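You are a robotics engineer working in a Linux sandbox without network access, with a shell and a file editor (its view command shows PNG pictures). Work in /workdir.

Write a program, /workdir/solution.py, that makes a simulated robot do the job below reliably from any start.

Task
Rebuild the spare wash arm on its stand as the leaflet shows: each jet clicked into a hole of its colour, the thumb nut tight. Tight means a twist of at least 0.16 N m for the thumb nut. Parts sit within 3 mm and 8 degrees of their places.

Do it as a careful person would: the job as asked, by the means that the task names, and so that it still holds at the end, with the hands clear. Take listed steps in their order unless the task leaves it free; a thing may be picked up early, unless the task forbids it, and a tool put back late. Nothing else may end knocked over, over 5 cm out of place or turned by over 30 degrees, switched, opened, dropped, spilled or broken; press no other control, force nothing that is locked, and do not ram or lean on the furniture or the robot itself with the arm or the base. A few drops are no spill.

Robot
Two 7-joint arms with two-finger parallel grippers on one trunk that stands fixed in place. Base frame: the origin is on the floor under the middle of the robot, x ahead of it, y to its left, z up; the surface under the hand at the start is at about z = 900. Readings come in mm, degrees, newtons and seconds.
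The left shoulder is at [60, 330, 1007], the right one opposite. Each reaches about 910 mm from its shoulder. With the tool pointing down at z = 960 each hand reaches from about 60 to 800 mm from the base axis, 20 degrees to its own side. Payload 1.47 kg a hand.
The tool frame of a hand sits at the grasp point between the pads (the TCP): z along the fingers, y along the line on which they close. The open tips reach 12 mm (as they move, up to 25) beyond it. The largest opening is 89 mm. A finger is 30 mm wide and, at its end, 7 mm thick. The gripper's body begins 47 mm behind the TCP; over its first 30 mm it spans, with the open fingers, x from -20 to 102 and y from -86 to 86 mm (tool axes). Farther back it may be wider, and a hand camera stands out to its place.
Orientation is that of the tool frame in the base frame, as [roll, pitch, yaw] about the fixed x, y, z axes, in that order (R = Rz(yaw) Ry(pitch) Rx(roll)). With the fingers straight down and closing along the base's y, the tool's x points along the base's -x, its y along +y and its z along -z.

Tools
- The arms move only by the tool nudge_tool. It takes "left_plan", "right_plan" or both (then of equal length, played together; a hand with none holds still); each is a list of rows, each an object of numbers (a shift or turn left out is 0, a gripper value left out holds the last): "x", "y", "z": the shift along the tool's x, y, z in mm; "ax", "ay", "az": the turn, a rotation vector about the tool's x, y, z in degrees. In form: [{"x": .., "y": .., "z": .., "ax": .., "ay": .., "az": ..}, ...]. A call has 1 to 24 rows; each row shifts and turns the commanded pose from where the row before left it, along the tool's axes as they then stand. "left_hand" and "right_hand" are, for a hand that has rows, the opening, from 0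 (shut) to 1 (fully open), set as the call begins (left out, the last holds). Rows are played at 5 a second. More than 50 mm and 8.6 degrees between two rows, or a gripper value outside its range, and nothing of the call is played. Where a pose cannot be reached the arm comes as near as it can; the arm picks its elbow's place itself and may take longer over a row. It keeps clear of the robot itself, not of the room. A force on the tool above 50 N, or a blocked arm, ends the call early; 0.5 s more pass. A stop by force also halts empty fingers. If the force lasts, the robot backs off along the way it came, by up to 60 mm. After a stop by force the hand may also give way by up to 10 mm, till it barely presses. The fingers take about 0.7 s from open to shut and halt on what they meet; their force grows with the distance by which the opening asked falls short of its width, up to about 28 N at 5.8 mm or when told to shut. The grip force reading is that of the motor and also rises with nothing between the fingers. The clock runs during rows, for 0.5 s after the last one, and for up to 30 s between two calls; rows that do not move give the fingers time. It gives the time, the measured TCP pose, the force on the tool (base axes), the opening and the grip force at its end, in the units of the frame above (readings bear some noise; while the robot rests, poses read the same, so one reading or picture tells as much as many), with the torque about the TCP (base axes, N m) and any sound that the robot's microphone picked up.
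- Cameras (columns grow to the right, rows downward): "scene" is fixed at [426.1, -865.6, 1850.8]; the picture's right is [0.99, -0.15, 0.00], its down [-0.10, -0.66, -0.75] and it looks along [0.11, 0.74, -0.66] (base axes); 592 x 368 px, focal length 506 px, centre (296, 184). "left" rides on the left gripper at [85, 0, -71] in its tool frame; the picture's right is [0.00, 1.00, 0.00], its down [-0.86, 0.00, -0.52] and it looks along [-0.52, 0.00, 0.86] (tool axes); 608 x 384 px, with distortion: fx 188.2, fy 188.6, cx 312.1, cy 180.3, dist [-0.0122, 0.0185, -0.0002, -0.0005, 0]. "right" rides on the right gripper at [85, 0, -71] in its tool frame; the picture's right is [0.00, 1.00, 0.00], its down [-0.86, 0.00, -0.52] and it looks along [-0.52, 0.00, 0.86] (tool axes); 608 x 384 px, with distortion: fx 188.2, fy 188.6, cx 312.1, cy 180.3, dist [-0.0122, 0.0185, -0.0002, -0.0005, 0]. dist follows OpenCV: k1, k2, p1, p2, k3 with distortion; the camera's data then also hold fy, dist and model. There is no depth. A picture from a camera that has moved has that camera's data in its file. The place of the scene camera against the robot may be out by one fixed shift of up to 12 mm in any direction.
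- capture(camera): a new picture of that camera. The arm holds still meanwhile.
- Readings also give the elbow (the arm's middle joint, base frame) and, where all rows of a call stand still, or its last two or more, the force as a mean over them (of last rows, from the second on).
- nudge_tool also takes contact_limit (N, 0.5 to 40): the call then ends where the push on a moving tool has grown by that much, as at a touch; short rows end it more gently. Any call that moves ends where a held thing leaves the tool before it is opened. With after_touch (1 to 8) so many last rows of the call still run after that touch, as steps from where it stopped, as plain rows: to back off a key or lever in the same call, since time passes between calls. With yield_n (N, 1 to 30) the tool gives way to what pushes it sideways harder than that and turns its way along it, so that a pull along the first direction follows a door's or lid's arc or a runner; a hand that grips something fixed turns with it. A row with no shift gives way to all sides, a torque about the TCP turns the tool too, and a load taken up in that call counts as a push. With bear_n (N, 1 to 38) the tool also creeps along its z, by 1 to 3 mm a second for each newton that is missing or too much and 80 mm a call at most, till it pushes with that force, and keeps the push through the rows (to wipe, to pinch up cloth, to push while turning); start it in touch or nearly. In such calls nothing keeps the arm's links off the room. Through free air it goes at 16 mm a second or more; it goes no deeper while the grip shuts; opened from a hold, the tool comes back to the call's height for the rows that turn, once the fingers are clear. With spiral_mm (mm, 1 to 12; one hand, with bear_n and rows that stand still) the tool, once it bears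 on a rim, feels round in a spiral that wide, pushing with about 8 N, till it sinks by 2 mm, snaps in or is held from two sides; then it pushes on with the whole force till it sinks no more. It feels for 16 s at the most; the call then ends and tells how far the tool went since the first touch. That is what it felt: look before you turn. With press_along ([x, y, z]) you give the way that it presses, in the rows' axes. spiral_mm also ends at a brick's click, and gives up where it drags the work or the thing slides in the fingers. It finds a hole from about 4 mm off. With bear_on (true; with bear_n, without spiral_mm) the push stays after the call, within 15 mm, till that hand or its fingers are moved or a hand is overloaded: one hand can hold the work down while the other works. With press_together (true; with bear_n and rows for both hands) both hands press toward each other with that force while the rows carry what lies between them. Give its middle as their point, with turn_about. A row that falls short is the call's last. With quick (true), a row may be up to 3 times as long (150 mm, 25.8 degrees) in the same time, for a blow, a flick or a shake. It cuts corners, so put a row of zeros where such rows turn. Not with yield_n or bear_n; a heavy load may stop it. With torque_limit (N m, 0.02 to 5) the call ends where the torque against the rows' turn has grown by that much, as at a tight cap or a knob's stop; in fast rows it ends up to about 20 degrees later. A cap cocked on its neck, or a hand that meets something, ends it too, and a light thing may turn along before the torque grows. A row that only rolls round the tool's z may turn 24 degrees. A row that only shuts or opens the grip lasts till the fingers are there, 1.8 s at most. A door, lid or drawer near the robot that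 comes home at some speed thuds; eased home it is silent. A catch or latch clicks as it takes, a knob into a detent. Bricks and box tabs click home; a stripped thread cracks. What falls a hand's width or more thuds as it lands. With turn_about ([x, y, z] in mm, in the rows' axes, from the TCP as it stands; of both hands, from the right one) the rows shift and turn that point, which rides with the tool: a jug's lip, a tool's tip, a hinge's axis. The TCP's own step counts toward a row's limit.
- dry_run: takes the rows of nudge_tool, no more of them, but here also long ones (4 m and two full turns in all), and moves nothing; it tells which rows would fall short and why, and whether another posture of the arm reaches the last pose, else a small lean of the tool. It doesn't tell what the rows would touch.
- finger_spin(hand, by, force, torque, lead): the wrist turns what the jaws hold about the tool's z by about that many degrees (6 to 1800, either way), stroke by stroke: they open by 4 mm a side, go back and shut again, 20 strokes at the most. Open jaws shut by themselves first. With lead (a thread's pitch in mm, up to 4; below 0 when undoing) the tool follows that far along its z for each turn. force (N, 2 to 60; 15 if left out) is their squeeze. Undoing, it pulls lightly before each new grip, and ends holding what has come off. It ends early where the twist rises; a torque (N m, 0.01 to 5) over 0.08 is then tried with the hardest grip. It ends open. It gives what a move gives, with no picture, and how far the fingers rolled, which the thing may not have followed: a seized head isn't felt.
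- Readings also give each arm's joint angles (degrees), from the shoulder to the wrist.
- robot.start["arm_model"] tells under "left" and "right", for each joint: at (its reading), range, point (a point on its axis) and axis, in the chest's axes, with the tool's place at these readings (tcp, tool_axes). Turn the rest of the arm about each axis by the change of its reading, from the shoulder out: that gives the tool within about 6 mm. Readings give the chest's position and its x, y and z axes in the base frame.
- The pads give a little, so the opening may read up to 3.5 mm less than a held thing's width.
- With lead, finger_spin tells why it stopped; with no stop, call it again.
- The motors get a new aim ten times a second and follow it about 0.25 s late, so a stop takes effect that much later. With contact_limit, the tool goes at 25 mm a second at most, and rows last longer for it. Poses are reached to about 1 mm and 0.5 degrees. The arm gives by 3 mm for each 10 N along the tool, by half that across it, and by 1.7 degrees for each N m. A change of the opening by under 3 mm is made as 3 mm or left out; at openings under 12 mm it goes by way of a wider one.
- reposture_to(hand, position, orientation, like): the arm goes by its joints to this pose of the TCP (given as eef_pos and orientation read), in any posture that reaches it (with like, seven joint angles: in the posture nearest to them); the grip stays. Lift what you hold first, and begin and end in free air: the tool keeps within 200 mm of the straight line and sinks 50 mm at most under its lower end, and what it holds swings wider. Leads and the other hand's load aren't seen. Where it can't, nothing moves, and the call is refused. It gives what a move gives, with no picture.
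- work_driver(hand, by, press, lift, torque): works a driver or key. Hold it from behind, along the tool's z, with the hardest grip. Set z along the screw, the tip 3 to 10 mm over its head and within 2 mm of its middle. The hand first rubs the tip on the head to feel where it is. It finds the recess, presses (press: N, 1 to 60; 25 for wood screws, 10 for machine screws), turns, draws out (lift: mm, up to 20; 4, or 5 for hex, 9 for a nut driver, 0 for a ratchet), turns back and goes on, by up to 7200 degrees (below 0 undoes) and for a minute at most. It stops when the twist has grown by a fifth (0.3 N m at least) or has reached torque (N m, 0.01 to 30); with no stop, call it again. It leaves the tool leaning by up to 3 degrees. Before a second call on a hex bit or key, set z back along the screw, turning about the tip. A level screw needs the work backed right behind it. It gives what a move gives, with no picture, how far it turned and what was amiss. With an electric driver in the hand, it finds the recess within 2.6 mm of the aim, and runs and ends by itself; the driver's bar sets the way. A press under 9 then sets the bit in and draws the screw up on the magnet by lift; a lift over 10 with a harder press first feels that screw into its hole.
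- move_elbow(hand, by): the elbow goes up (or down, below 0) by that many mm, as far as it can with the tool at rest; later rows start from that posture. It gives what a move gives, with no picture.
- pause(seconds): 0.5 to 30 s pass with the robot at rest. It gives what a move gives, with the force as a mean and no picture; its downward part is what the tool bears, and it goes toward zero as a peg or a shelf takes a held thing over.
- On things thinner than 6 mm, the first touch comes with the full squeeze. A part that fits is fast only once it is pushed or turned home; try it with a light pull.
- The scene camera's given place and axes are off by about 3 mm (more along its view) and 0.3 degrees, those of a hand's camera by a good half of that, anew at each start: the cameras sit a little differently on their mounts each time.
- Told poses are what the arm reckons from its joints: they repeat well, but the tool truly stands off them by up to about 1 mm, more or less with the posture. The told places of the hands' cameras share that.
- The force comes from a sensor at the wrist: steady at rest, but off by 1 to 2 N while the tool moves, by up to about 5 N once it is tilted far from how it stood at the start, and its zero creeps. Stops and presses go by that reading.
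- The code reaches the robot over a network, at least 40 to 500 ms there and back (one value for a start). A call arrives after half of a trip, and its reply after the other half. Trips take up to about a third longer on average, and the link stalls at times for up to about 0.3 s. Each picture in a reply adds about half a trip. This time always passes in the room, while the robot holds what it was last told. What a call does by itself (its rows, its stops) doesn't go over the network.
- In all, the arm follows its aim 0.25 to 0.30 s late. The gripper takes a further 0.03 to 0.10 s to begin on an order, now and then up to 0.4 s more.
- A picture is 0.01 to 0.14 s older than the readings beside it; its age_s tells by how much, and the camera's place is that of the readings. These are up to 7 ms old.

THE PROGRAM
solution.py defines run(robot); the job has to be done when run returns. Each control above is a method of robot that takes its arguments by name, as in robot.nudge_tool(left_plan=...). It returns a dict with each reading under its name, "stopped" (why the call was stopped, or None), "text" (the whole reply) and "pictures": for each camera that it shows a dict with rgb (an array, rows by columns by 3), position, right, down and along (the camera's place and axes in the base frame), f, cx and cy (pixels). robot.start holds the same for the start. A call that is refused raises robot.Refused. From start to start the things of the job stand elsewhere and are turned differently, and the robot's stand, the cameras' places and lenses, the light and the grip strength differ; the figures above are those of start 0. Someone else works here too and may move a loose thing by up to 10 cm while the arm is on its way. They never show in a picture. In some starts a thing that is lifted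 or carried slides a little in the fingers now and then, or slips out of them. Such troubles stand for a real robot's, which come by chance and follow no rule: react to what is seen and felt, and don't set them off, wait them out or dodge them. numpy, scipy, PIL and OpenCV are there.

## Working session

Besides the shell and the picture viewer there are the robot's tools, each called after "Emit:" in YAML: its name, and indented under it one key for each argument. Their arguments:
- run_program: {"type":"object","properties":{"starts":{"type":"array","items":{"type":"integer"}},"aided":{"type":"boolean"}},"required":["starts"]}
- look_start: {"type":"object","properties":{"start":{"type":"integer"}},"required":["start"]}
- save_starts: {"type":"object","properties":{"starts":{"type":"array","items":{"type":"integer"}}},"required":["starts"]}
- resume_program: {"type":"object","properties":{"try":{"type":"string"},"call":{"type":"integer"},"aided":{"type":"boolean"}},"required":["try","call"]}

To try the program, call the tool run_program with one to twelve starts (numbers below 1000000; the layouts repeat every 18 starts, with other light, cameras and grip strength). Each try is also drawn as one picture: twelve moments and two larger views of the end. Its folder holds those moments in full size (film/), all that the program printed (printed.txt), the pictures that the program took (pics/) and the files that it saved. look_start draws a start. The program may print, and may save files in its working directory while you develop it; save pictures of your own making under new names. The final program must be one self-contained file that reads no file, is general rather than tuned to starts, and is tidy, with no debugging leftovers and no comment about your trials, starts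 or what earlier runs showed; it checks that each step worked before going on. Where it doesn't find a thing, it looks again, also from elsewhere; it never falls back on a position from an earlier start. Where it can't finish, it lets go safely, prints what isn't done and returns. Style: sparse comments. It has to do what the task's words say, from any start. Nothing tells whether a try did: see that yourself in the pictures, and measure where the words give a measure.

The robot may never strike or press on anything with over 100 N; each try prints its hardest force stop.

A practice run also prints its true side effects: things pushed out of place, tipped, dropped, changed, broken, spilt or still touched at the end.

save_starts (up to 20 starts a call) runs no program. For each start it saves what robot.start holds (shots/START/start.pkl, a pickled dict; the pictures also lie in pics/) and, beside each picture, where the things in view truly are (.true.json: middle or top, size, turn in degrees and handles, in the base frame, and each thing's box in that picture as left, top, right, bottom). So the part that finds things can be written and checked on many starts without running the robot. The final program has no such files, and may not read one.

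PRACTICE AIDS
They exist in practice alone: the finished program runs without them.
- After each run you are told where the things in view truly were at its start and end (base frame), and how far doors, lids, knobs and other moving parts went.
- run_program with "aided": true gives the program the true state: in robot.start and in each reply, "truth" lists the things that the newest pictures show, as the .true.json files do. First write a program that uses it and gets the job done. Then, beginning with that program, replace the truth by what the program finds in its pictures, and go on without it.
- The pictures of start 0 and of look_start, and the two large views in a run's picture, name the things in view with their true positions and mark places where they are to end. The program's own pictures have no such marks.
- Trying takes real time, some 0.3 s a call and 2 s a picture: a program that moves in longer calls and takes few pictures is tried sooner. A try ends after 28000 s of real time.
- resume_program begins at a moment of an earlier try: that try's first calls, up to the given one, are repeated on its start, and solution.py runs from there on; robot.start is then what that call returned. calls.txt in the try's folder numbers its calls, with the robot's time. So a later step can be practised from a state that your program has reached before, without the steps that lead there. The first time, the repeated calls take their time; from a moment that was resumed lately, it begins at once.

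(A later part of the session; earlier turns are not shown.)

Emit:
run_program:
  starts: [260,261,262,263,264,265,266,267,268,269,270,271]

```text
start 260: the program ran to its end; ended at 1013 s after 690 calls; force stops 0; side effects: none; picture: runs/046_start260/film.png
truly, at the start (base frame, mm): spindle stand middle [591.0, 23.0, 959.0], turned -93.0 degrees; bearing ring middle [569.0, 166.0, 906.0], turned -145.0 degrees; spare wash arm middle [440.0, 16.0, 913.0], turned -90.0 degrees; hub bush middle [655.0, 285.0, 920.0], turned -87.0 degrees; rinse rose middle [651.0, 363.0, 911.0], turned -87.0 degrees; thumb nut middle [561.0, 360.0, 913.0], turned -87.0 degrees; spray jet middle [558.0, -298.0, 920.0], turned -90.0 degrees; spray jet middle [614.0, -166.0, 909.0], turned -92.0 degrees; spray jet middle [485.0, -129.0, 909.0], turned 128.0 degrees; spray jet middle [603.0, -298.0, 920.0], turned -90.0 degrees; spray jet middle [648.0, -242.0, 920.0], turned -90.0 degrees; spray jet middle [513.0, -298.0, 920.0], turned -90.0 degrees; spray jet middle [648.0, -298.0, 920.0], turned -90.0 degrees; spray jet middle [559.0, -179.0, 909.0], turned 113.0 degrees; jet tray middle [580.0, -270.0, 910.0], turned -90.0 degrees; hub parts tray middle [608.0, 323.0, 911.0], turned -87.0 degrees
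truly, at the end (base frame, mm): spindle stand middle [591.0, 23.0, 959.0], turned -94.0 degrees; spare wash arm middle [591.0, 24.0, 965.0], turned -61.0 degrees; hub bush middle [592.0, 24.0, 974.0], turned -114.0 degrees; rinse rose middle [592.0, 24.0, 997.0], turned -77.0 degrees; thumb nut middle [591.0, 24.0, 1014.0], turned -120.0 degrees; spray jet middle [565.0, 72.0, 975.0], turned -60.0 degrees; spray jet middle [637.0, -59.0, 975.0], turned -91.0 degrees; spray jet middle [656.0, -94.0, 975.0], turned 138.0 degrees; spray jet middle [507.0, 177.0, 975.0], turned -61.0 degrees; spray jet middle [545.0, 107.0, 975.0], turned -74.0 degrees; spray jet middle [618.0, -24.0, 975.0], turned -63.0 degrees; spray jet middle [526.0, 142.0, 975.0], turned -61.0 degrees; spray jet middle [676.0, -129.0, 975.0], turned -96.0 degrees; hub parts tray middle [608.0, 323.0, 911.0], turned -87.0 degrees; jet tray middle [580.0, -270.0, 910.0], turned -90.0 degrees
#690 t1013 END

start 261: the program ran to its end; ended at 1110 s after 733 calls; force stops 0; side effects: none; picture: runs/046_start261/film.png
truly, at the start (base frame, mm): spindle stand middle [647.0, 41.0, 959.0], turned -90.0 degrees; bearing ring middle [618.0, 190.0, 906.0], turned -152.0 degrees; spare wash arm middle [526.0, 168.0, 913.0], turned -90.0 degrees; hub bush middle [744.0, 295.0, 920.0], turned -95.0 degrees; rinse rose middle [751.0, 373.0, 911.0], turned -95.0 degrees; thumb nut middle [661.0, 382.0, 913.0], turned -95.0 degrees; spray jet middle [658.0, -298.0, 921.0], turned -90.0 degrees; spray jet middle [703.0, -242.0, 921.0], turned -90.0 degrees; spray jet middle [586.0, -187.0, 909.0], turned -62.0 degrees; spray jet middle [703.0, -298.0, 921.0], turned -90.0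 degrees; spray jet middle [748.0, -242.0, 921.0], turned -90.0 degrees; spray jet middle [613.0, -298.0, 921.0], turned -90.0 degrees; spray jet middle [748.0, -298.0, 921.0], turned -90.0 degrees; spray jet middle [643.0, -188.0, 909.0], turned -32.0 degrees
truly, at the end (base frame, mm): spindle stand middle [647.0, 41.0, 959.0], turned -90.0 degrees; bearing ring middle [648.0, 42.0, 946.0], turned -164.0 degrees; spare wash arm middle [648.0, 41.0, 965.0], turned -68.0 degrees; hub bush middle [648.0, 41.0, 974.0], turned -120.0 degrees; rinse rose middle [648.0, 41.0, 997.0], turned -65.0 degrees; thumb nut middle [647.0, 42.0, 1014.0], turned -121.0 degrees; spray jet middle [668.0, -10.0, 975.0], turned -69.0 degrees; spray jet middle [628.0, 93.0, 975.0], turned -81.0 degrees; spray jet middle [698.0, -84.0, 975.0], turned -113.0 degrees; spray jet middle [584.0, 204.0, 975.0], turned -69.0 degrees; spray jet middle [613.0, 130.0, 975.0], turned -67.0 degrees; spray jet middle [683.0, -47.0, 975.0], turned -68.0 degrees; spray jet middle [598.0, 167.0, 975.0], turned -82.0 degrees; spray jet middle [712.0, -121.0, 975.0], turned -65.0 degrees
truly, parts that move: label drawer slides from 0 (shut) to 240 (open) mm: 0 at the start, 0 to 0 on the way, 0 at the end
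#186 t268 AGAIN thumb nut
#195 t279 AGAIN thumb nut
#207 t294 AGAIN thumb nut
#219 t308 AGAIN thumb nut
#733 t1110 END

start 262: the program ran to its end; ended at 1154 s after 720 calls; force stops 1, the hardest at 62 N; side effects: none; picture: runs/046_start262/film.png
truly, at the start (base frame, mm): spindle stand middle [640.0, 80.0, 959.0], turned -90.0 degrees; bearing ring middle [624.0, 258.0, 906.0], turned 101.0 degrees; spare wash arm middle [478.0, 92.0, 913.0], turned -85.0 degrees; hub bush middle [659.0, 357.0, 920.0], turned -89.0 degrees; rinse rose middle [658.0, 435.0, 911.0], turned -89.0 degrees; thumb nut middle [568.0, 435.0, 913.0], turned -89.0 degrees; spray jet middle [619.0, -255.0, 920.0], turned -87.0 degrees; spray jet middle [627.0, -135.0, 909.0], turned 12.0 degrees; spray jet middle [574.0, -144.0, 909.0], turned 128.0 degrees; spray jet middle [663.0, -253.0, 920.0], turned -87.0 degrees; spray jet middle [706.0, -195.0, 920.0], turned -87.0 degrees; spray jet middle [574.0, -257.0, 920.0], turned -87.0 degrees; spray jet middle [708.0, -251.0, 920.0], turned -87.0 degrees; spray jet middle [519.0, -156.0, 909.0], turned -165.0 degrees; label drawer middle [351.0, 0.0, 771.0], slid to 0.0 (shut 0.0, open 240.0); hub parts tray middle [613.0, 396.0, 911.0], turned -89.0 degrees
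truly, at the end (base frame, mm): spindle stand middle [640.0, 80.0, 959.0], turned -90.0 degrees; bearing ring middle [641.0, 81.0, 946.0], turned 84.0 degrees; spare wash arm middle [642.0, 81.0, 965.0], turned -68.0 degrees; hub bush middle [641.0, 81.0, 974.0], turned -122.0 degrees; rinse rose middle [641.0, 81.0, 997.0], turned 155.0 degrees; thumb nut middle [640.0, 81.0, 1014.0], turned -122.0 degrees; spray jet middle [621.0, 132.0, 975.0], turned -79.0 degrees; spray jet middle [676.0, -7.0, 975.0], turned 151.0 degrees; spray jet middle [691.0, -44.0, 975.0], turned -162.0 degrees; spray jet middle [577.0, 244.0, 975.0], turned -65.0 degrees; spray jet middle [607.0, 170.0, 975.0], turned -79.0 degrees; spray jet middle [592.0, 207.0, 975.0], turned -64.0 degrees; spray jet middle [706.0, -82.0, 975.0], turned -44.0 degrees; hub parts tray middle [613.0, 396.0, 911.0], turned -89.0 degrees
truly, parts that move: label drawer slides from 0 (shut) to 240 (open) mm: 0 at the start, 0 to 0 on the way, 0 at the end; scoop drawer slides from 0 (shut) to 240 (open) mm: 0 at the start, 0 to 0 on the way, 0 at the end
#720 t1154 END

start 263: the program ran to its end; ended at 1024 s after 723 calls; force stops 0; side effects: none; picture: runs/046_start263/film.png
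truly, at the start (base frame, mm): spindle stand middle [569.0, 2.0, 959.0], turned -176.0 degrees; bearing ring middle [541.0, 186.0, 906.0], turned 47.0 degrees; spare wash arm middle [433.0, 150.0, 913.0], turned -93.0 degrees; hub bush middle [648.0, 316.0, 920.0], turned -79.0 degrees; rinse rose middle [633.0, 392.0, 911.0], turned -79.0 degrees; thumb nut middle [545.0, 377.0, 913.0], turned -79.0 degrees; spray jet middle [555.0, -298.0, 920.0], turned -92.0 degrees; spray jet middle [602.0, -244.0, 920.0], turned -92.0 degrees; spray jet middle [467.0, -247.0, 914.0], turned 173.0 degrees; spray jet middle [600.0, -300.0, 920.0], turned -92.0 degrees; spray jet middle [647.0, -245.0, 920.0], turned -92.0 degrees; spray jet middle [510.0, -296.0, 920.0], turned -92.0 degrees; spray jet middle [645.0, -301.0, 920.0], turned -92.0 degrees; spray jet middle [492.0, -127.0, 909.0], turned -163.0 degrees; jet tray middle [579.0, -271.0, 910.0], turned -92.0 degrees; hub parts tray middle [596.0, 346.0, 911.0], turned -79.0 degrees
truly, at the end (base frame, mm): spindle stand middle [569.0, 2.0, 959.0], turned -176.0 degrees; bearing ring middle [570.0, 2.0, 946.0], turned 32.0 degrees; spare wash arm middle [570.0, 2.0, 965.0], turned -78.0 degrees; hub bush middle [570.0, 2.0, 974.0], turned -109.0 degrees; rinse rose middle [570.0, 2.0, 997.0], turned -74.0 degrees; thumb nut middle [570.0, 2.0, 1014.0], turned -111.0 degrees; spray jet middle [582.0, -52.0, 975.0], turned -82.0 degrees; spray jet middle [559.0, 56.0, 975.0], turned -92.0 degrees; spray jet middle [599.0, -130.0, 975.0], turned -146.0 degrees; spray jet middle [534.0, 173.0, 975.0], turned -81.0 degrees; spray jet middle [550.0, 95.0, 975.0], turned -93.0 degrees; spray jet middle [590.0, -91.0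, 975.0], turned -82.0 degrees; spray jet middle [542.0, 134.0, 975.0], turned -81.0 degrees; spray jet middle [607.0, -169.0, 975.0], turned -95.0 degrees; hub parts tray middle [596.0, 346.0, 911.0], turned -79.0 degrees; jet tray middle [579.0, -270.0, 910.0], turned -92.0 degrees
#233 t334 AGAIN thumb nut
#723 t1024 END

start 264: the program ran to its end; ended at 1131 s after 709 calls; force stops 0; side effects: none; picture: runs/046_start264/film.png
truly, at the start (base frame, mm): spindle stand middle [587.0, 55.0, 959.0], turned 75.0 degrees; bearing ring middle [596.0, 198.0, 906.0], turned -104.0 degrees; spare wash arm middle [436.0, 21.0, 913.0], turned 86.0 degrees; hub bush middle [640.0, 304.0, 920.0], turned -93.0 degrees; rinse rose middle [644.0, 382.0, 911.0], turned -93.0 degrees; thumb nut middle [554.0, 388.0, 913.0], turned -93.0 degrees; spray jet middle [552.0, -299.0, 921.0], turned -87.0 degrees; spray jet middle [609.0, -126.0, 909.0], turned -128.0 degrees; spray jet middle [557.0, -131.0, 909.0], turned 98.0 degrees; spray jet middle [597.0, -297.0, 921.0], turned -87.0 degrees; spray jet middle [640.0, -239.0, 921.0], turned -87.0 degrees; spray jet middle [507.0, -301.0, 921.0], turned -87.0 degrees; spray jet middle [642.0, -295.0, 921.0], turned -87.0 degrees; spray jet middle [599.0, -184.0, 909.0], turned 56.0 degrees; jet tray middle [573.0, -270.0, 910.0], turned -87.0 degrees; hub parts tray middle [597.0, 346.0, 911.0], turned -93.0 degrees
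truly, at the end (base frame, mm): spindle stand middle [587.0, 55.0, 959.0], turned 75.0 degrees; bearing ring middle [588.0, 54.0, 946.0], turned -121.0 degrees; spare wash arm middle [588.0, 54.0, 965.0], turned 116.0 degrees; hub bush middle [588.0, 54.0, 974.0], turned -121.0 degrees; rinse rose middle [587.0, 54.0, 997.0], turned -158.0 degrees; thumb nut middle [587.0, 54.0, 1014.0], turned -127.0 degrees; spray jet middle [613.0, 4.0, 975.0], turned -63.0 degrees; spray jet middle [630.0, -31.0, 975.0], turned -94.0 degrees; spray jet middle [648.0, -67.0, 975.0], turned -119.0 degrees; spray jet middle [511.0, 211.0, 975.0], turned -62.0 degrees; spray jet middle [546.0, 139.0, 975.0], turned -75.0 degrees; spray jet middle [564.0, 103.0, 975.0], turned -57.0 degrees; spray jet middle [529.0, 175.0, 975.0], turned -60.0 degrees; spray jet middle [666.0, -103.0, 975.0], turned 101.0 degrees; hub parts tray middle [597.0, 346.0, 911.0], turned -93.0 degrees; jet tray middle [573.0, -270.0, 910.0], turned -88.0 degrees
#709 t1130 END

start 265: the program ran to its end; ended at 1236 s after 736 calls; force stops 0; side effects: none; picture: runs/046_start265/film.png
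truly, at the start (base frame, mm): spindle stand middle [635.0, 24.0, 959.0], turned -86.0 degrees; bearing ring middle [595.0, 171.0, 906.0], turned -44.0 degrees; spare wash arm middle [476.0, 36.0, 913.0], turned -103.0 degrees; hub bush middle [679.0, 314.0, 920.0], turned -85.0 degrees; rinse rose middle [673.0, 392.0, 911.0], turned -85.0 degrees; thumb nut middle [583.0, 386.0, 913.0], turned -85.0 degrees; spray jet middle [608.0, -298.0, 921.0], turned -90.0 degrees; spray jet middle [646.0, -185.0, 909.0], turned 167.0 degrees; spray jet middle [671.0, -146.0, 909.0], turned -146.0 degrees; spray jet middle [653.0, -298.0, 921.0], turned -90.0 degrees; spray jet middle [698.0, -242.0, 921.0], turned -90.0 degrees; spray jet middle [563.0, -298.0, 921.0], turned -90.0 degrees; spray jet middle [698.0, -298.0, 921.0], turned -90.0 degrees; spray jet middle [607.0, -137.0, 909.0], turned -164.0 degrees; jet tray middle [630.0, -270.0, 910.0], turned -90.0 degrees; label drawer middle [351.0, -50.0, 771.0], slid to 0.0 (shut 0.0, open 240.0)
truly, at the end (base frame, mm): spindle stand middle [636.0, 24.0, 959.0], turned -86.0 degrees; spare wash arm middle [636.0, 25.0, 965.0], turned -63.0 degrees; hub bush middle [636.0, 24.0, 974.0], turned -115.0 degrees; rinse rose middle [636.0, 24.0, 997.0], turned -167.0 degrees; thumb nut middle [636.0, 25.0, 1014.0], turned -117.0 degrees; spray jet middle [611.0, 74.0, 975.0], turned -59.0 degrees; spray jet middle [679.0, -60.0, 975.0], turned -161.0 degrees; spray jet middle [697.0, -96.0, 975.0], turned -106.0 degrees; spray jet middle [558.0, 181.0, 975.0], turned -64.0 degrees; spray jet middle [593.0, 109.0, 975.0], turned -78.0 degrees; spray jet middle [661.0, -25.0, 975.0], turned -65.0 degrees; spray jet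 middle [575.0, 145.0, 975.0], turned -64.0 degrees; spray jet middle [715.0, -132.0, 975.0], turned -121.0 degrees; hub parts tray middle [631.0, 350.0, 911.0], turned -85.0 degrees; jet tray middle [630.0, -270.0, 910.0], turned -90.0 degrees
truly, parts that move: label drawer slides from 0 (shut) to 240 (open) mm: 0 at the start, 0 to 0 on the way, 0 at the end
#512 t890 LOST yellow [ 675.6 -142.4 908.7]
#736 t1235 END

start 266: the program ran to its end; ended at 1281 s after 738 calls; force stops 0; side effects: none; picture: runs/046_start266/film.png
truly, at the start (base frame, mm): spindle stand middle [592.0, 21.0, 959.0], turned -81.0 degrees; bearing ring middle [538.0, 300.0, 910.0], turned -95.0 degrees; spare wash arm middle [428.0, 75.0, 913.0], turned -93.0 degrees; hub bush middle [628.0, 292.0, 920.0], turned -95.0 degrees; rinse rose middle [634.0, 370.0, 911.0], turned -95.0 degrees; thumb nut middle [545.0, 379.0, 913.0], turned -95.0 degrees; spray jet middle [558.0, -298.0, 920.0], turned -90.0 degrees; spray jet middle [617.0, -151.0, 909.0], turned -59.0 degrees; spray jet middle [468.0, -219.0, 909.0], turned -32.0 degrees; spray jet middle [603.0, -298.0, 920.0], turned -90.0 degrees; spray jet middle [648.0, -242.0, 920.0], turned -90.0 degrees; spray jet middle [513.0, -298.0, 920.0], turned -90.0 degrees; spray jet middle [648.0, -298.0, 920.0], turned -90.0 degrees; spray jet middle [522.0, -183.0, 909.0], turned -166.0 degrees; jet tray middle [580.0, -270.0, 910.0], turned -90.0 degrees; hub parts tray middle [586.0, 336.0, 911.0], turned -95.0 degrees
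truly, at the end (base frame, mm): spindle stand middle [593.0, 20.0, 959.0], turned -81.0 degrees; spare wash arm middle [593.0, 21.0, 965.0], turned -59.0 degrees; hub bush middle [593.0, 21.0, 974.0], turned -121.0 degrees; rinse rose middle [593.0, 21.0, 997.0], turned -160.0 degrees; thumb nut middle [593.0, 21.0, 1014.0], turned -124.0 degrees; spray jet middle [565.0, 68.0, 975.0], turned -58.0 degrees; spray jet middle [642.0, -61.0, 975.0], turned -60.0 degrees; spray jet middle [662.0, -95.0, 975.0], turned -80.0 degrees; spray jet middle [504.0, 171.0, 975.0], turned -60.0 degrees; spray jet middle [545.0, 103.0, 975.0], turned -73.0 degrees; spray jet middle [621.0, -26.0, 975.0], turned -61.0 degrees; spray jet middle [524.0, 137.0, 975.0], turned -60.0 degrees; spray jet middle [683.0, -129.0, 975.0], turned -127.0 degrees; hub parts tray middle [586.0, 336.0, 911.0], turned -95.0 degrees; jet tray middle [580.0, -270.0, 910.0], turned -90.0 degrees
#320 t580 LOST blue [ 614.1 -145.6 908.9]
#738 t1280 END

start 267: the program ran to its end; ended at 919 s after 611 calls; force stops 0; side effects: none; picture: runs/046_start267/film.png
truly, at the start (base frame, mm): spindle stand middle [640.0, 119.0, 959.0], turned -3.0 degrees; bearing ring middle [605.0, 353.0, 910.0], turned -94.0 degrees; spare wash arm middle [474.0, 135.0, 913.0], turned -90.0 degrees; hub bush middle [695.0, 347.0, 920.0], turned -94.0 degrees; rinse rose middle [700.0, 425.0, 911.0], turned -94.0 degrees; thumb nut middle [610.0, 433.0, 913.0], turned -94.0 degrees; spray jet middle [608.0, -248.0, 920.0], turned -90.0 degrees; spray jet middle [616.0, -124.0, 909.0], turned -4.0 degrees; spray jet middle [572.0, -91.0, 909.0], turned 77.0 degrees; spray jet middle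 [653.0, -248.0, 920.0], turned -90.0 degrees; spray jet middle [698.0, -192.0, 920.0], turned -90.0 degrees; spray jet middle [563.0, -248.0, 920.0], turned -90.0 degrees; spray jet middle [698.0, -248.0, 920.0], turned -90.0 degrees; spray jet middle [523.0, -187.0, 909.0], turned -89.0 degrees; jet tray middle [630.0, -220.0, 910.0], turned -90.0 degrees; label drawer middle [351.0, 0.0, 771.0], slid to 0.0 (shut 0.0, open 240.0)
truly, at the end (base frame, mm): spindle stand middle [640.0, 119.0, 959.0], turned -3.0 degrees; bearing ring middle [640.0, 119.0, 946.0], turned -118.0 degrees; spare wash arm middle [640.0, 119.0, 965.0], turned -75.0 degrees; hub bush middle [640.0, 119.0, 974.0], turned -118.0 degrees; rinse rose middle [640.0, 119.0, 997.0], turned -155.0 degrees; thumb nut middle [639.0, 119.0, 1014.0], turned -118.0 degrees; spray jet middle [626.0, 173.0, 975.0], turned -88.0 degrees; spray jet middle [664.0, 28.0, 975.0], turned 178.0 degrees; spray jet middle [674.0, -11.0, 975.0], turned -114.0 degrees; spray jet middle [596.0, 289.0, 975.0], turned -89.0 degrees; spray jet middle [616.0, 211.0, 975.0], turned -89.0 degrees; spray jet middle [654.0, 66.0, 975.0], turned -78.0 degrees; spray jet middle [606.0, 250.0, 975.0], turned -74.0 degrees; spray jet middle [684.0, -50.0, 975.0], turned -120.0 degrees; hub parts tray middle [652.0, 390.0, 911.0], turned -94.0 degrees
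truly, parts that move: label drawer slides from 0 (shut) to 240 (open) mm: 0 at the start, 0 to 0 on the way, 0 at the end
#611 t919 END

start 268: the program ran to its end; ended at 1146 s after 728 calls; force stops 0; side effects: none; picture: runs/046_start268/film.png
truly, at the start (base frame, mm): spindle stand middle [594.0, 50.0, 959.0], turned -35.0 degrees; bearing ring middle [531.0, 337.0, 910.0], turned 154.0 degrees; spare wash arm middle [517.0, 224.0, 913.0], turned -10.0 degrees; hub bush middle [617.0, 362.0, 920.0], turned -86.0 degrees; rinse rose middle [611.0, 440.0, 911.0], turned -86.0 degrees; thumb nut middle [521.0, 436.0, 913.0], turned -86.0 degrees; spray jet middle [608.0, -248.0, 920.0], turned -90.0 degrees; spray jet middle [521.0, -135.0, 909.0], turned -59.0 degrees; spray jet middle [640.0, -80.0, 909.0], turned -33.0 degrees; spray jet middle [653.0, -248.0, 920.0], turned -90.0 degrees; spray jet middle [698.0, -192.0, 920.0], turned -90.0 degrees; spray jet middle [563.0, -248.0, 920.0], turned -90.0 degrees; spray jet middle [698.0, -248.0, 920.0], turned -90.0 degrees; spray jet middle [598.0, -123.0, 909.0], turned 71.0 degrees; hub parts tray middle [569.0, 399.0, 911.0], turned -86.0 degrees; jet tray middle [630.0, -220.0, 910.0], turned -90.0 degrees
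truly, at the end (base frame, mm): spindle stand middle [594.0, 49.0, 959.0], turned -35.0 degrees; bearing ring middle [594.0, 50.0, 946.0], turned 130.0 degrees; spare wash arm middle [594.0, 50.0, 965.0], turned -111.0 degrees; hub bush middle [594.0, 50.0, 974.0], turned -167.0 degrees; rinse rose middle [594.0, 50.0, 997.0], turned 156.0 degrees; thumb nut middle [594.0, 50.0, 1014.0], turned -123.0 degrees; spray jet middle [614.0, 101.0, 975.0], turned -124.0 degrees; spray jet middle [561.0, -39.0, 975.0], turned -165.0 degrees; spray jet middle [547.0, -77.0, 975.0], turned 145.0 degrees; spray jet middle [656.0, 213.0, 975.0], turned -78.0 degrees; spray jet middle [628.0, 138.0, 975.0], turned -123.0 degrees; spray jet middle [575.0, -2.0, 975.0], turned -127.0 degrees; spray jet middle [642.0, 176.0, 975.0], turned -66.0 degrees; spray jet middle [533.0, -114.0, 975.0], turned 173.0 degrees; hub parts tray middle [570.0, 399.0, 911.0], turned -86.0 degrees
#58 t115 AGAIN bearing ring
#728 t1146 END

start 269: the program ran to its end; ended at 950 s after 704 calls; force stops 0; side effects: none; picture: runs/046_start269/film.png
truly, at the start (base frame, mm): spindle stand middle [590.0, 30.0, 959.0], turned -90.0 degrees; bearing ring middle [562.0, 156.0, 906.0], turned -58.0 degrees; spare wash arm middle [450.0, 32.0, 913.0], turned -85.0 degrees; hub bush middle [666.0, 273.0, 920.0], turned -98.0 degrees; rinse rose middle [678.0, 350.0, 911.0], turned -98.0 degrees; thumb nut middle [589.0, 365.0, 913.0], turned -98.0 degrees; spray jet middle [558.0, -298.0, 921.0], turned -90.0 degrees; spray jet middle [530.0, -149.0, 909.0], turned -170.0 degrees; spray jet middle [570.0, -175.0, 909.0], turned -86.0 degrees; spray jet middle [603.0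, -298.0, 921.0], turned -90.0 degrees; spray jet middle [648.0, -242.0, 921.0], turned -90.0 degrees; spray jet middle [513.0, -298.0, 921.0], turned -90.0 degrees; spray jet middle [648.0, -298.0, 921.0], turned -90.0 degrees; spray jet middle [489.0, -190.0, 909.0], turned 47.0 degrees; jet tray middle [580.0, -270.0, 910.0], turned -90.0 degrees; hub parts tray middle [628.0, 319.0, 911.0], turned -98.0 degrees
truly, at the end (base frame, mm): spindle stand middle [590.0, 30.0, 959.0], turned -90.0 degrees; bearing ring middle [591.0, 31.0, 946.0], turned -70.0 degrees; spare wash arm middle [591.0, 31.0, 965.0], turned -67.0 degrees; hub bush middle [591.0, 31.0, 974.0], turned -122.0 degrees; rinse rose middle [591.0, 31.0, 997.0], turned -176.0 degrees; thumb nut middle [590.0, 31.0, 1014.0], turned -130.0 degrees; spray jet middle [570.0, 81.0, 975.0], turned -65.0 degrees; spray jet middle [628.0, -57.0, 975.0], turned -114.0 degrees; spray jet middle [643.0, -94.0, 975.0], turned -106.0 degrees; spray jet middle [524.0, 192.0, 975.0], turned -48.0 degrees; spray jet middle [555.0, 118.0, 975.0], turned -79.0 degrees; spray jet middle [613.0, -20.0, 975.0], turned -69.0 degrees; spray jet middle [539.0, 155.0, 975.0], turned -66.0 degrees; spray jet middle [659.0, -131.0, 975.0], turned -122.0 degrees; jet tray middle [580.0, -270.0, 910.0], turned -90.0 degrees; hub parts tray middle [628.0, 319.0, 911.0], turned -98.0 degrees
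#704 t950 END

start 270: the program ran to its end; ended at 1115 s after 710 calls; force stops 0; side effects: none; picture: runs/046_start270/film.png
truly, at the start (base frame, mm): spindle stand middle [640.0, 106.0, 959.0], turned -87.0 degrees; bearing ring middle [589.0, 250.0, 906.0], turned 27.0 degrees; spare wash arm middle [495.0, 82.0, 913.0], turned -87.0 degrees; hub bush middle [675.0, 350.0, 920.0], turned -90.0 degrees; rinse rose middle [675.0, 428.0, 911.0], turned -90.0 degrees; thumb nut middle [585.0, 430.0, 913.0], turned -90.0 degrees; spray jet middle [607.0, -246.0, 920.0], turned -91.0 degrees; spray jet middle [585.0, -89.0, 909.0], turned -143.0 degrees; spray jet middle [593.0, -124.0, 909.0], turned 97.0 degrees; spray jet middle [652.0, -247.0, 920.0], turned -91.0 degrees; spray jet middle [699.0, -192.0, 920.0], turned -91.0 degrees; spray jet middle [562.0, -245.0, 920.0], turned -91.0 degrees; spray jet middle [697.0, -248.0, 920.0], turned -91.0 degrees; spray jet middle [642.0, -136.0, 909.0], turned -28.0 degrees; jet tray middle [631.0, -218.0, 910.0], turned -91.0 degrees
truly, at the end (base frame, mm): spindle stand middle [641.0, 106.0, 959.0], turned -87.0 degrees; bearing ring middle [641.0, 107.0, 946.0], turned 14.0 degrees; spare wash arm middle [641.0, 107.0, 965.0], turned -68.0 degrees; hub bush middle [641.0, 106.0, 974.0], turned -114.0 degrees; rinse rose middle [641.0, 107.0, 997.0], turned -150.0 degrees; thumb nut middle [641.0, 107.0, 1014.0], turned -123.0 degrees; spray jet middle [621.0, 158.0, 975.0], turned -81.0 degrees; spray jet middle [677.0, 19.0, 975.0], turned 154.0 degrees; spray jet middle [692.0, -19.0, 975.0], turned 143.0 degrees; spray jet middle [576.0, 269.0, 975.0], turned -84.0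 degrees; spray jet middle [606.0, 195.0, 975.0], turned -82.0 degrees; spray jet middle [662.0, 56.0, 975.0], turned -71.0 degrees; spray jet middle [591.0, 232.0, 975.0], turned -70.0 degrees; spray jet middle [706.0, -56.0, 975.0], turned -82.0 degrees; hub parts tray middle [630.0, 390.0, 911.0], turned -90.0 degrees
#710 t1115 END

start 271: the program ran to its end; ended at 967 s after 661 calls; force stops 0; side effects: none; picture: runs/046_start271/film.png
truly, at the start (base frame, mm): spindle stand middle [589.0, 97.0, 959.0], turned -85.0 degrees; bearing ring middle [561.0, 301.0, 906.0], turned -168.0 degrees; spare wash arm middle [449.0, 135.0, 913.0], turned -97.0 degrees; hub bush middle [621.0, 406.0, 920.0], turned -91.0 degrees; rinse rose middle [622.0, 484.0, 911.0], turned -91.0 degrees; thumb nut middle [532.0, 487.0, 913.0], turned -91.0 degrees; spray jet middle [562.0, -199.0, 920.0], turned -87.0 degrees; spray jet middle [604.0, -141.0, 920.0], turned -87.0 degrees; spray jet middle [563.0, -35.0, 909.0], turned -165.0 degrees; spray jet middle [607.0, -197.0, 920.0], turned -87.0 degrees; spray jet middle [649.0, -138.0, 920.0], turned -87.0 degrees; spray jet middle [517.0, -202.0, 920.0], turned -87.0 degrees; spray jet middle [652.0, -194.0, 920.0], turned -87.0 degrees; spray jet middle [486.0, -91.0, 912.0], turned 32.0 degrees; jet tray middle [583.0, -170.0, 910.0], turned -87.0 degrees; hub parts tray middle [577.0, 447.0, 911.0], turned -91.0 degrees
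truly, at the end (base frame, mm): spindle stand middle [590.0, 97.0, 959.0], turned -85.0 degrees; bearing ring middle [590.0, 98.0, 946.0], turned 169.0 degrees; spare wash arm middle [590.0, 98.0, 965.0], turned -60.0 degrees; hub bush middle [590.0, 97.0, 974.0], turned -127.0 degrees; rinse rose middle [590.0, 97.0, 997.0], turned -127.0 degrees; thumb nut middle [590.0, 98.0, 1014.0], turned -132.0 degrees; spray jet middle [617.0, 50.0, 975.0], turned -72.0 degrees; spray jet middle [563.0, 146.0, 975.0], turned -72.0 degrees; spray jet middle [656.0, -20.0, 975.0], turned -121.0 degrees; spray jet middle [504.0, 250.0, 974.0], turned -72.0 degrees; spray jet middle [543.0, 180.0, 975.0], turned -71.0 degrees; spray jet middle [637.0, 15.0, 975.0], turned -75.0 degrees; spray jet middle [523.0, 215.0, 975.0], turned -73.0 degrees; spray jet middle [676.0, -55.0, 975.0], turned -46.0 degrees; hub parts tray middle [577.0, 447.0, 911.0], turned -91.0 degrees
#167 t246 AGAIN rinse rose
#661 t967 END
```

```bash
cd /workdir; grep -n -B6 -A8 "   > " runs/046_start262/log.txt | grep -v "heard" | grep -i -B8 -A8 "force" | cut -c1-230 | head -60; echo ======; awk -F'[# ]' '$2>=170 && $2<=300' runs/046_start261/log.txt | cut -c1-200
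```

```text
======
#172 t249 stays 0.57
#172 t249 in hand rinse rose [-0.2 -0.3 0. ]
#180 t259 lowered rinse rose True 90.1 [-0.5 0.3 0.4]
#182 t262 plan thumb nut 4.04 10.0 -26.18
#186 t268 AGAIN thumb nut
#192 t274 plan thumb nut -10.96 10.0 -26.18
#195 t279 AGAIN thumb nut
#201 t285 plan thumb nut -1.86 10.0 -41.18
#207 t294 AGAIN thumb nut
#213 t300 plan thumb nut -1.72 10.0 -41.18
#219 t308 AGAIN thumb nut
#228 t319 unwind left [ 603.  398.1 1095.4] [-51.6 -11.5 40.1 116.7 18.5 42.9 -20.4]
#230 t325 unwound [ 15.2 -29.6  1.2 123.9  0.3 70.7  1.3]
#244 t339 plan thumb nut -0.93 10.0 -26.18
#255 t354 stays 0.55
#255 t354 in hand thumb nut [-0.2 -0.3 0. ]
#259 t359 lowered thumb nut True 113.8 [0.1 0.1 0.5]
#260 t361 stroke 80 80 None [ 0. -0.1 0. ] [-2.9 0.5 -0.1]
#264 t376 stroke 160 240 None [ 0. -0.1 0. ] [-9.8 4.6 0.4]
#274 t396 stroke 160 400 None [0. 0.2 0. ] [-6.5 2. -0.1]
#279 t411 stroke 160 560 None [ 0. -0. 0.] [-8.3 2.6 0. ]
#284 t426 stroke 160 720 None [ 0.2 -0.  0. ] [-5.6 3.1 0.3]
#290 t442 stroke 160 880 None [-0. -0.1 0. ] [-8.8 2.3 0.1]
#296 t458 stroke 160 1040 None [ 0. -0.1 0. ] [-9.8 3.3 0. ]
```

```bash
cd /workdir && cat src/e_job.py | sed -n '/^class Hub/,$p' | sed -n '20,400p'
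```

```text
            room = sum(6 * min(gap, 25) + min(gap, 50) for gap in gaps) - 6 * sum(map(scene.beyond, ends))
            room += sum(min(bar.outside(jet.head), 80) for jet in jets)
            return room - 3 * self.stretch(angle) - .5 * abs(angle - 98)

        return max(range(70, 121, 2), key=worth)

    def turn_bar(self, angle):
        """Swing the mounted arm with a finger on each side of it."""
        hand, scene = self.use(self.left), self.scene
        self.find_bar_again(hand)
        poses = [(scene.hole(offset) + (reach(50) + 33) * UP, tool(scene.bar.angle + flip))
                 for offset, flip in product((115, 155, 75), (180, 0))]
        above = self.travel_to_any(hand, poses, 50)
        if not above:
            raise Trouble('the arm cannot be turned')
        point = above[0] - 45 * UP
        hand.feel(point)
        hand.grip(2 * BAR_HALF[1] + 5)
        steps = np.linspace(0, angle - scene.bar.angle, int(abs(angle - scene.bar.angle) / 2) + 2)
        hand.play(rows_of([turned(hand.pose, scene.stand, step) for step in steps]) + [{}] * 4, contact_limit=5)
        scene.bar = Box(scene.stand, (azimuth(hand.axes[:, 0])) % 180, BAR_HALF)
        hand.grip(50)
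        hand.rise(point[2] + 45)
        self.find_bar_again(hand)

    def uncover(self, part):
        """Turn the mounted arm away if it hangs over the part; tells whether the way up is free."""
        scene, known, top = self.scene, self.scene.stand, self.scene.parts[part]
        if scene.bar.outside(top) < part.radius + 15:
            note('UNCOVER', part.name, scene.bar.angle, self.roomy_angle([]))  #D
            self.turn_bar(self.roomy_angle([]))
            if apart(scene.stand, known) < 6:
                scene.stand = known
        return scene.bar.outside(top) > part.radius + 4

    def plan_part(self, part, foot):
        """A grasp, and the tool's axes with which that grasp puts the part on the spindle."""
        hand, scene = self.left, self.scene
        balls = gripper_balls(2 * part.radius + 16)
        over, seat = scene.stand + (SPINDLE_TOP + 12) * UP, scene.stand + (part.seat + 10) * UP
        swings = sorted(range(-120, 121, 15), key=abs)
        if part is ARM:
            yaws = [scene.bar.angle + flip + skew for flip in (0, 180) for skew in (0, -15, 15)]
            spin = self.roomy_angle([jet for jet in scene.jets if not jet.racked]) - scene.bar.angle
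            if 'cover' in FAKE: spin = 94 - scene.bar.angle  #D
        else:
            yaws = [hand.bearing(foot) + swing for swing in swings]

        def cost(option):
            lean, yaw = option
            skew = abs(wrap(yaw - scene.bar.angle, 180)) if part is ARM else 0
            return (lean / 8 + abs(wrap(yaw - hand.bearing(foot))) / 40 + skew / 5
                    + scene.overreach(holding_pose(part, foot, yaw, lean)) / 25)

        options = sorted(product((0, 10, 20, 30, 40), yaws), key=cost)
        demands = (4, 0, 56), (1, 0, 56), (1, 0, 24), (1, 6, 24)
        for (slack, higher, sweep), (lean, yaw) in product(demands, options):
            if 'lift' in FAKE and part is ARM and not higher: continue  #D
            grasp = holding_pose(part, foot + higher * UP, yaw, lean)
            above = grasp[0] + (part.thick + 22) * UP, grasp[1]
            if scene.clearance(between(above, grasp, 12), balls, part, slack).min() < .5:
                continue
            ends = [yaw + spin, yaw + spin + 180] if part is ARM else [hand.bearing(over) + s for s in swings[:5]]
            ends = [end for end in ends if hand.chain.in_reach(*holding_pose(part, over + 12 * UP, end, lean))]
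            there = ends and scene.route(hand, self.state(hand), above, balls)
            if not there or not hand.chain.in_reach(*grasp):
                continue
            for end in ends:
                top, bottom = holding_pose(part, over, end, lean), holding_pose(part, seat, end, lean)
                carried = scene.route(hand, there[1], top, balls, part)
                rest = between(top, bottom)
                if part is NUT:
                    rest += [turned(bottom, seat, a) for a in [*range(0, sweep, 8), *range(sweep, -sweep - 1, -8)]]
                if carried and hand.chain.follow(carried[1][1], rest, scene.table) is not None:
                    return grasp, tool(end, lean)

    def see_part(self, part):
        """The part's foot in a new picture, if it is still about where it was."""
        scene, view = self.scene, self.left.look()
        if part is ARM:
            found = refine_bar([view], scene.hole(0), scene.bar.angle)
            if found and abs(found[1] - scene.bar.angle) < 4:
                scene.bar = Box(*found, BAR_HALF)
                return at(found[0], scene.table)
            return None
        top = centre_part(view, part, scene.parts[part], 8)
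        if top is not None:
            scene.parts[part] = top
            return top - part.height * UP

    def search_part(self, part):
        views = []
        for places in (SURVEY, WIDER_SURVEY):
            views += self.survey(self.left, places)
            found = ARM in self.scene.mounted or self.find_arm(views)
            self.list_parts(views)
            if found if part is ARM else part in self.scene.parts:
                return
        raise Trouble(f'the {part.name} is not found')

    def pick_part(self, part):
        """Lift the part; gives the tool's axes for the spindle and its foot in the tool frame, or None."""
        hand, scene = self.left, self.scene
        if part is not ARM and part not in scene.parts:
            return None
        if ARM in scene.mounted and not self.uncover(part):
            return None
        foot = at(scene.bar.centre, scene.table) if part is ARM else scene.parts[part] - part.height * UP
        plan = self.plan_part(part, foot)
        if not plan:
            self.unwind(hand)
            plan = self.plan_part(part, foot)
        if not plan:
            self.centre_stand(hand)
            return None
        (point, axes), end = plan
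        note('plan', part.name, azimuth(axes[:, 0]), np.degrees(np.arcsin(axes[2, 0])), azimuth(end[:, 0]))  #D
        self.travel(hand, point + (part.thick + 22) * UP, axes, 2 * part.radius + 16)
        planned, foot = foot, self.see_part(part)
        if foot is None:
            return None
        truth(part.name, foot)  #D
        point = point + foot - planned
        hand.settle(point + (part.thick + 4) * UP, axes, .7, contact_limit=5)
        blocked = hand.feel(point, axes) and hand.point[2] > point[2] + 3
        if not blocked:
            hand.settle(point, axes, .6, contact_limit=5)
            hand.grip(0)
        if blocked or abs(hand.opening + 1.5 - 2 * part.radius) > 4.5:
            note('missed', blocked, hand.opening)  #D
            hand.grip(2 * part.radius + 16)
            hand.rise(point[2] + part.thick + 25)
            return None
        held = (foot - hand.point) @ hand.axes * [1, 0, 1]
        if part is ARM:
            hand.carry([scene.bar.point((s, 0), scene.table + 16) for s in range(-180, 181, 15)], 18)
            self.arm_in_hand = heading(scene.bar.angle) @ hand.axes
            scene.bar = Box((-999, 0), 0, BAR_HALF)
        else:
            hand.carry([foot + part.height / 2 * UP, *(foot + 6 * UP + (part.radius - 6) * circle(6))],
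                       max(7, part.height / 2))
            del scene.parts[part]
        hand.rise(point[2] + part.thick + 24)
        self.check_hold(hand)
        return end, held

    def check_in_hand(self, view, part, held):
        """Where the part's foot now is in the tool frame."""
        foot = view.tcp + view.axes @ held
        seen = held_part(view, part, foot + part.height * UP)
        seen = None if seen is None else seen - part.height * UP
        note('in hand', part.name, None if seen is None else seen - foot)  #D
        if 'askew' in FAKE and part is not self.false_alarm: seen = None  #D
        if seen is None and part not in (ARM, self.false_alarm):
            raise Askew(f'the {part.name} has tipped in the fingers')
        return held if seen is None else (seen - view.tcp) @ view.axes

    def put_on(self, part, axes, held, sure):
        """Lower the held part over the spindle; tells whether it went down. Unless sure, the stand has to show."""
        hand, scene = self.left, self.scene

        def place(height):
            return scene.stand + height * UP - axes @ held

        def height():
            return (hand.point + hand.axes @ held)[2] - scene.table

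        # The held wash arm would hide the stand from straight above.
        self.travel(hand, place(SPINDLE_TOP + 25) - [135, 0, 0] if part is ARM else place(SPINDLE_TOP + 12), axes)
        view = hand.look()
        if not self.stand_stays(view) and not sure:
            return False
        held = self.check_in_hand(view, part, held)
        truth(part.name, view.tcp + view.axes @ held, foot=True)  #D
        goal, enough = {RING: (50, 56), ARM: (42, 75), BUSH: (56, 92), ROSE: (85, 95), NUT: (108, 117)}[part]
        self.travel(hand, place(SPINDLE_TOP + 12), axes)
        hand.settle(place(SPINDLE_TOP + 3), axes, contact_limit=4)
        for attempt in range(4):
            landed = hand.feel(at(hand.point, place(goal)[2]), axes)
            note('lowered', part.name, landed, height(), hand.read('contact_force'))  #D
            self.check_hold(hand)
            if height() < enough:
                doubtful = not landed or (attempt > 0 and part is not NUT)
                if (part in (RING, ARM) or doubtful) and not self.feel_spindle():
                    break
                scene.stand = at(.4 * scene.stand + .6 * (hand.point + hand.axes @ held), scene.table)
                return True
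            caught_on_shoulder = attempt == 0 and height() < SPINDLE_TOP - 8
            if not (caught_on_shoulder and self.feel_spindle()):
                hand.play([{}] * 3, bear_n=10, spiral_mm=4, press_along=(-hand.axes[2]).tolist())
                note('spiral', height(), hand.point + hand.axes @ held - scene.stand)  #D
                hand.rise(place(goal)[2])
        hand.rise(place(SPINDLE_TOP + 15)[2])
        return False

    def feel_spindle(self):
        """Centre the held part by touch; tells whether the spindle is in its bore."""
        hand = self.left
        hand.move(hand.point + 2 * UP)
        for way in (np.cross(UP, hand.axes[:, 1]), hand.axes[:, 1]):
            start, ends = hand.point, []
            for side in (1, -1):
                if not hand.feel(start + 11 * side * way, force=2.5, stride=.8):
                    hand.move(start)
                    return False
                ends.append(hand.point)
                hand.move(start)
            note('spindle', ends[0] - start, ends[1] - start)  #D
            hand.settle(at(np.mean(ends, 0), start[2]), within=.6)
        hand.move(hand.point - 2 * UP)
        return True

    def bring_part(self, part, axes, held):
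        """Put the held part on the spindle, or else back; tells whether it is on."""
        hand, scene, known = self.left, self.scene, self.scene.stand
        with suppress(NoWay, Askew):
            for attempt in range(1 if part is ARM else 3):
                if attempt:
                    self.centre_stand(hand)
                if self.put_on(part, axes, held, attempt > 0 or part is self.false_alarm):
                    return True
        self.put_back(hand)
        self.centre_stand(hand)
        self.false_alarm = part if apart(scene.stand, known) < 4 else None
        return False

    def mount(self, part):
        for _ in range(6):
            try:
                hold = self.pick_part(part)
                if hold and self.bring_part(part, *hold):
                    return self.finish_part(part, hold[1])
            except Slipped as slip:
                print(f'Fetching the {part.name} again, as {slip}.')
            note('AGAIN', part.name)  #D
            self.search_part(part)
        raise Trouble(f'the {part.name} cannot be brought onto the spindle')

    def finish_part(self, part, held):
        hand, scene = self.left, self.scene
        if part is NUT:
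            self.screw_down(held)
        if part is ARM:
            angle = azimuth(hand.axes @ self.arm_in_hand) % 180
            scene.bar = Box(scene.stand, angle, BAR_HALF)
        hand.grip(2 * part.radius + 14)
        if part is BUSH:
            self.press_bush()
        scene.mounted.append(part)
        hand.rise(scene.table + SPINDLE_TOP + 42)

    def press_bush(self):
        """Press the flange home with a fingertip on each side of the spindle."""
        hand, scene = self.left, self.scene
        axes, seated = hand.axes, scene.table + BUSH.seat + BUSH.height
        corner = axes @ [-15 * min(1, abs(axes[2, 0]) / .1), 0, reach(20)]
        hand.rise(hand.point[2] + BUSH.thick + 4)
        hand.settle(at(scene.stand, hand.point[2]) - corner * [1, 1, 0], axes, 1, opening=20, contact_limit=4)
        hand.grip(20)
        for limit in (30, 42):
            hand.feel(at(hand.point, seated - corner[2] - 2))
            lowest = self.bear([hand], limit, lambda: False)[0][0]
            note('bush top', lowest[2] + corner[2] - seated)  #D
            if -4 < lowest[2] + corner[2] - seated < 1.8:
                return
        raise Trouble('the hub bush does not go home')

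    def twist(self, centre):
        """Torque that the nut takes, in N m."""
        hand = self.left
        return hand.read('ft_torque')[2] + np.cross(hand.point - centre, hand.read('contact_force'))[2] / 1000

    def swing(self, centre, sense, step, most, drop=0., **options):
        """Turn the hand about the spindle as far as the arm comfortably goes; gives the angle and any stop."""
        hand = self.left
        upright = hand.axes[2, 2] < -.997
        step = step if upright else min(step, 8)
        poses, joints = [hand.pose], hand.read('joint angles')
        for angle in np.arange(step, most + 1, step):
            pose = turned(hand.pose, centre, sense * angle, drop * angle / 360)
            joints = hand.chain.follow(joints, [pose], self.scene.table)
            if joints is None or hand.chain.margin(joints) < 12 and angle > 30:
                break
            poses.append(pose)
        rows = [{'az': float(-sense * step), 'z': drop * step / 360}] * (len(poses) - 1) if upright else rows_of(poses)
        stop = hand.play(rows, **options)
        planned = step * len(rows)
        short = sense * azimuth((poses[-1][1] @ hand.axes.T)[:, 0]) % 360
        return planned - (short if short <= planned + 5 and stop else 0), stop

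    def tighten(self, centre):
        """Twist slowly with a fresh grip; tells whether the nut is tight."""
        hand = self.left
        hand.grip(2 * NUT.radius + 10)
        self.swing(centre, 1, 8, 32)
        hand.play([{}] * 2)
        rest = self.twist(centre)
        hand.grip(0)
        for _ in range(14):
            hand.play(rows_of([hand.pose, turned(hand.pose, centre, -2.5)]) + [{}] * 2)
            note('twist', round(self.twist(centre) - rest, 3))  #D
            if self.twist(centre) - rest > .27:
                return True
        return False

    def screw_down(self, held):
        hand, scene = self.left, self.scene
        foot = hand.point + hand.axes @ held
        lean, start, done = np.degrees(np.arcsin(hand.axes[2, 0])), foot[2], 0
        seat = scene.table + NUT.seat
        while done < 10 * 360:
            far = start - PITCH * (done + 320) / 360 > seat + 1.5
            angle, stop = self.swing(foot, -1, 23 if far else 10, 322, PITCH, torque_limit=.12)
            done += max(angle, 20)
            note('stroke', angle, done, stop, hand.read('ft_torque'), hand.read('contact_force'))  #D
            if stop and self.tighten(foot):
                if done < 3 * 360:
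                    raise Trouble('the thumb nut binds before it is down')
                return
            hand.grip(2 * NUT.radius + 10)
            self.swing(foot, 1, 23, 322)
            foot[2] = max(start - PITCH * done / 360, seat)
            hand.settle(*holding_pose(NUT, foot, azimuth(hand.axes[:, 0]), round(lean / 10) * 10), .7)
            hand.grip(0)
            if abs(hand.opening + 1.5 - 2 * NUT.radius) > 4.5:
                hand.grip(50)
                hand.rise(scene.table + SPINDLE_TOP + 42)
                raise Slipped('the thumb nut has come off')
        raise Trouble('the thumb nut does not get tight')
```

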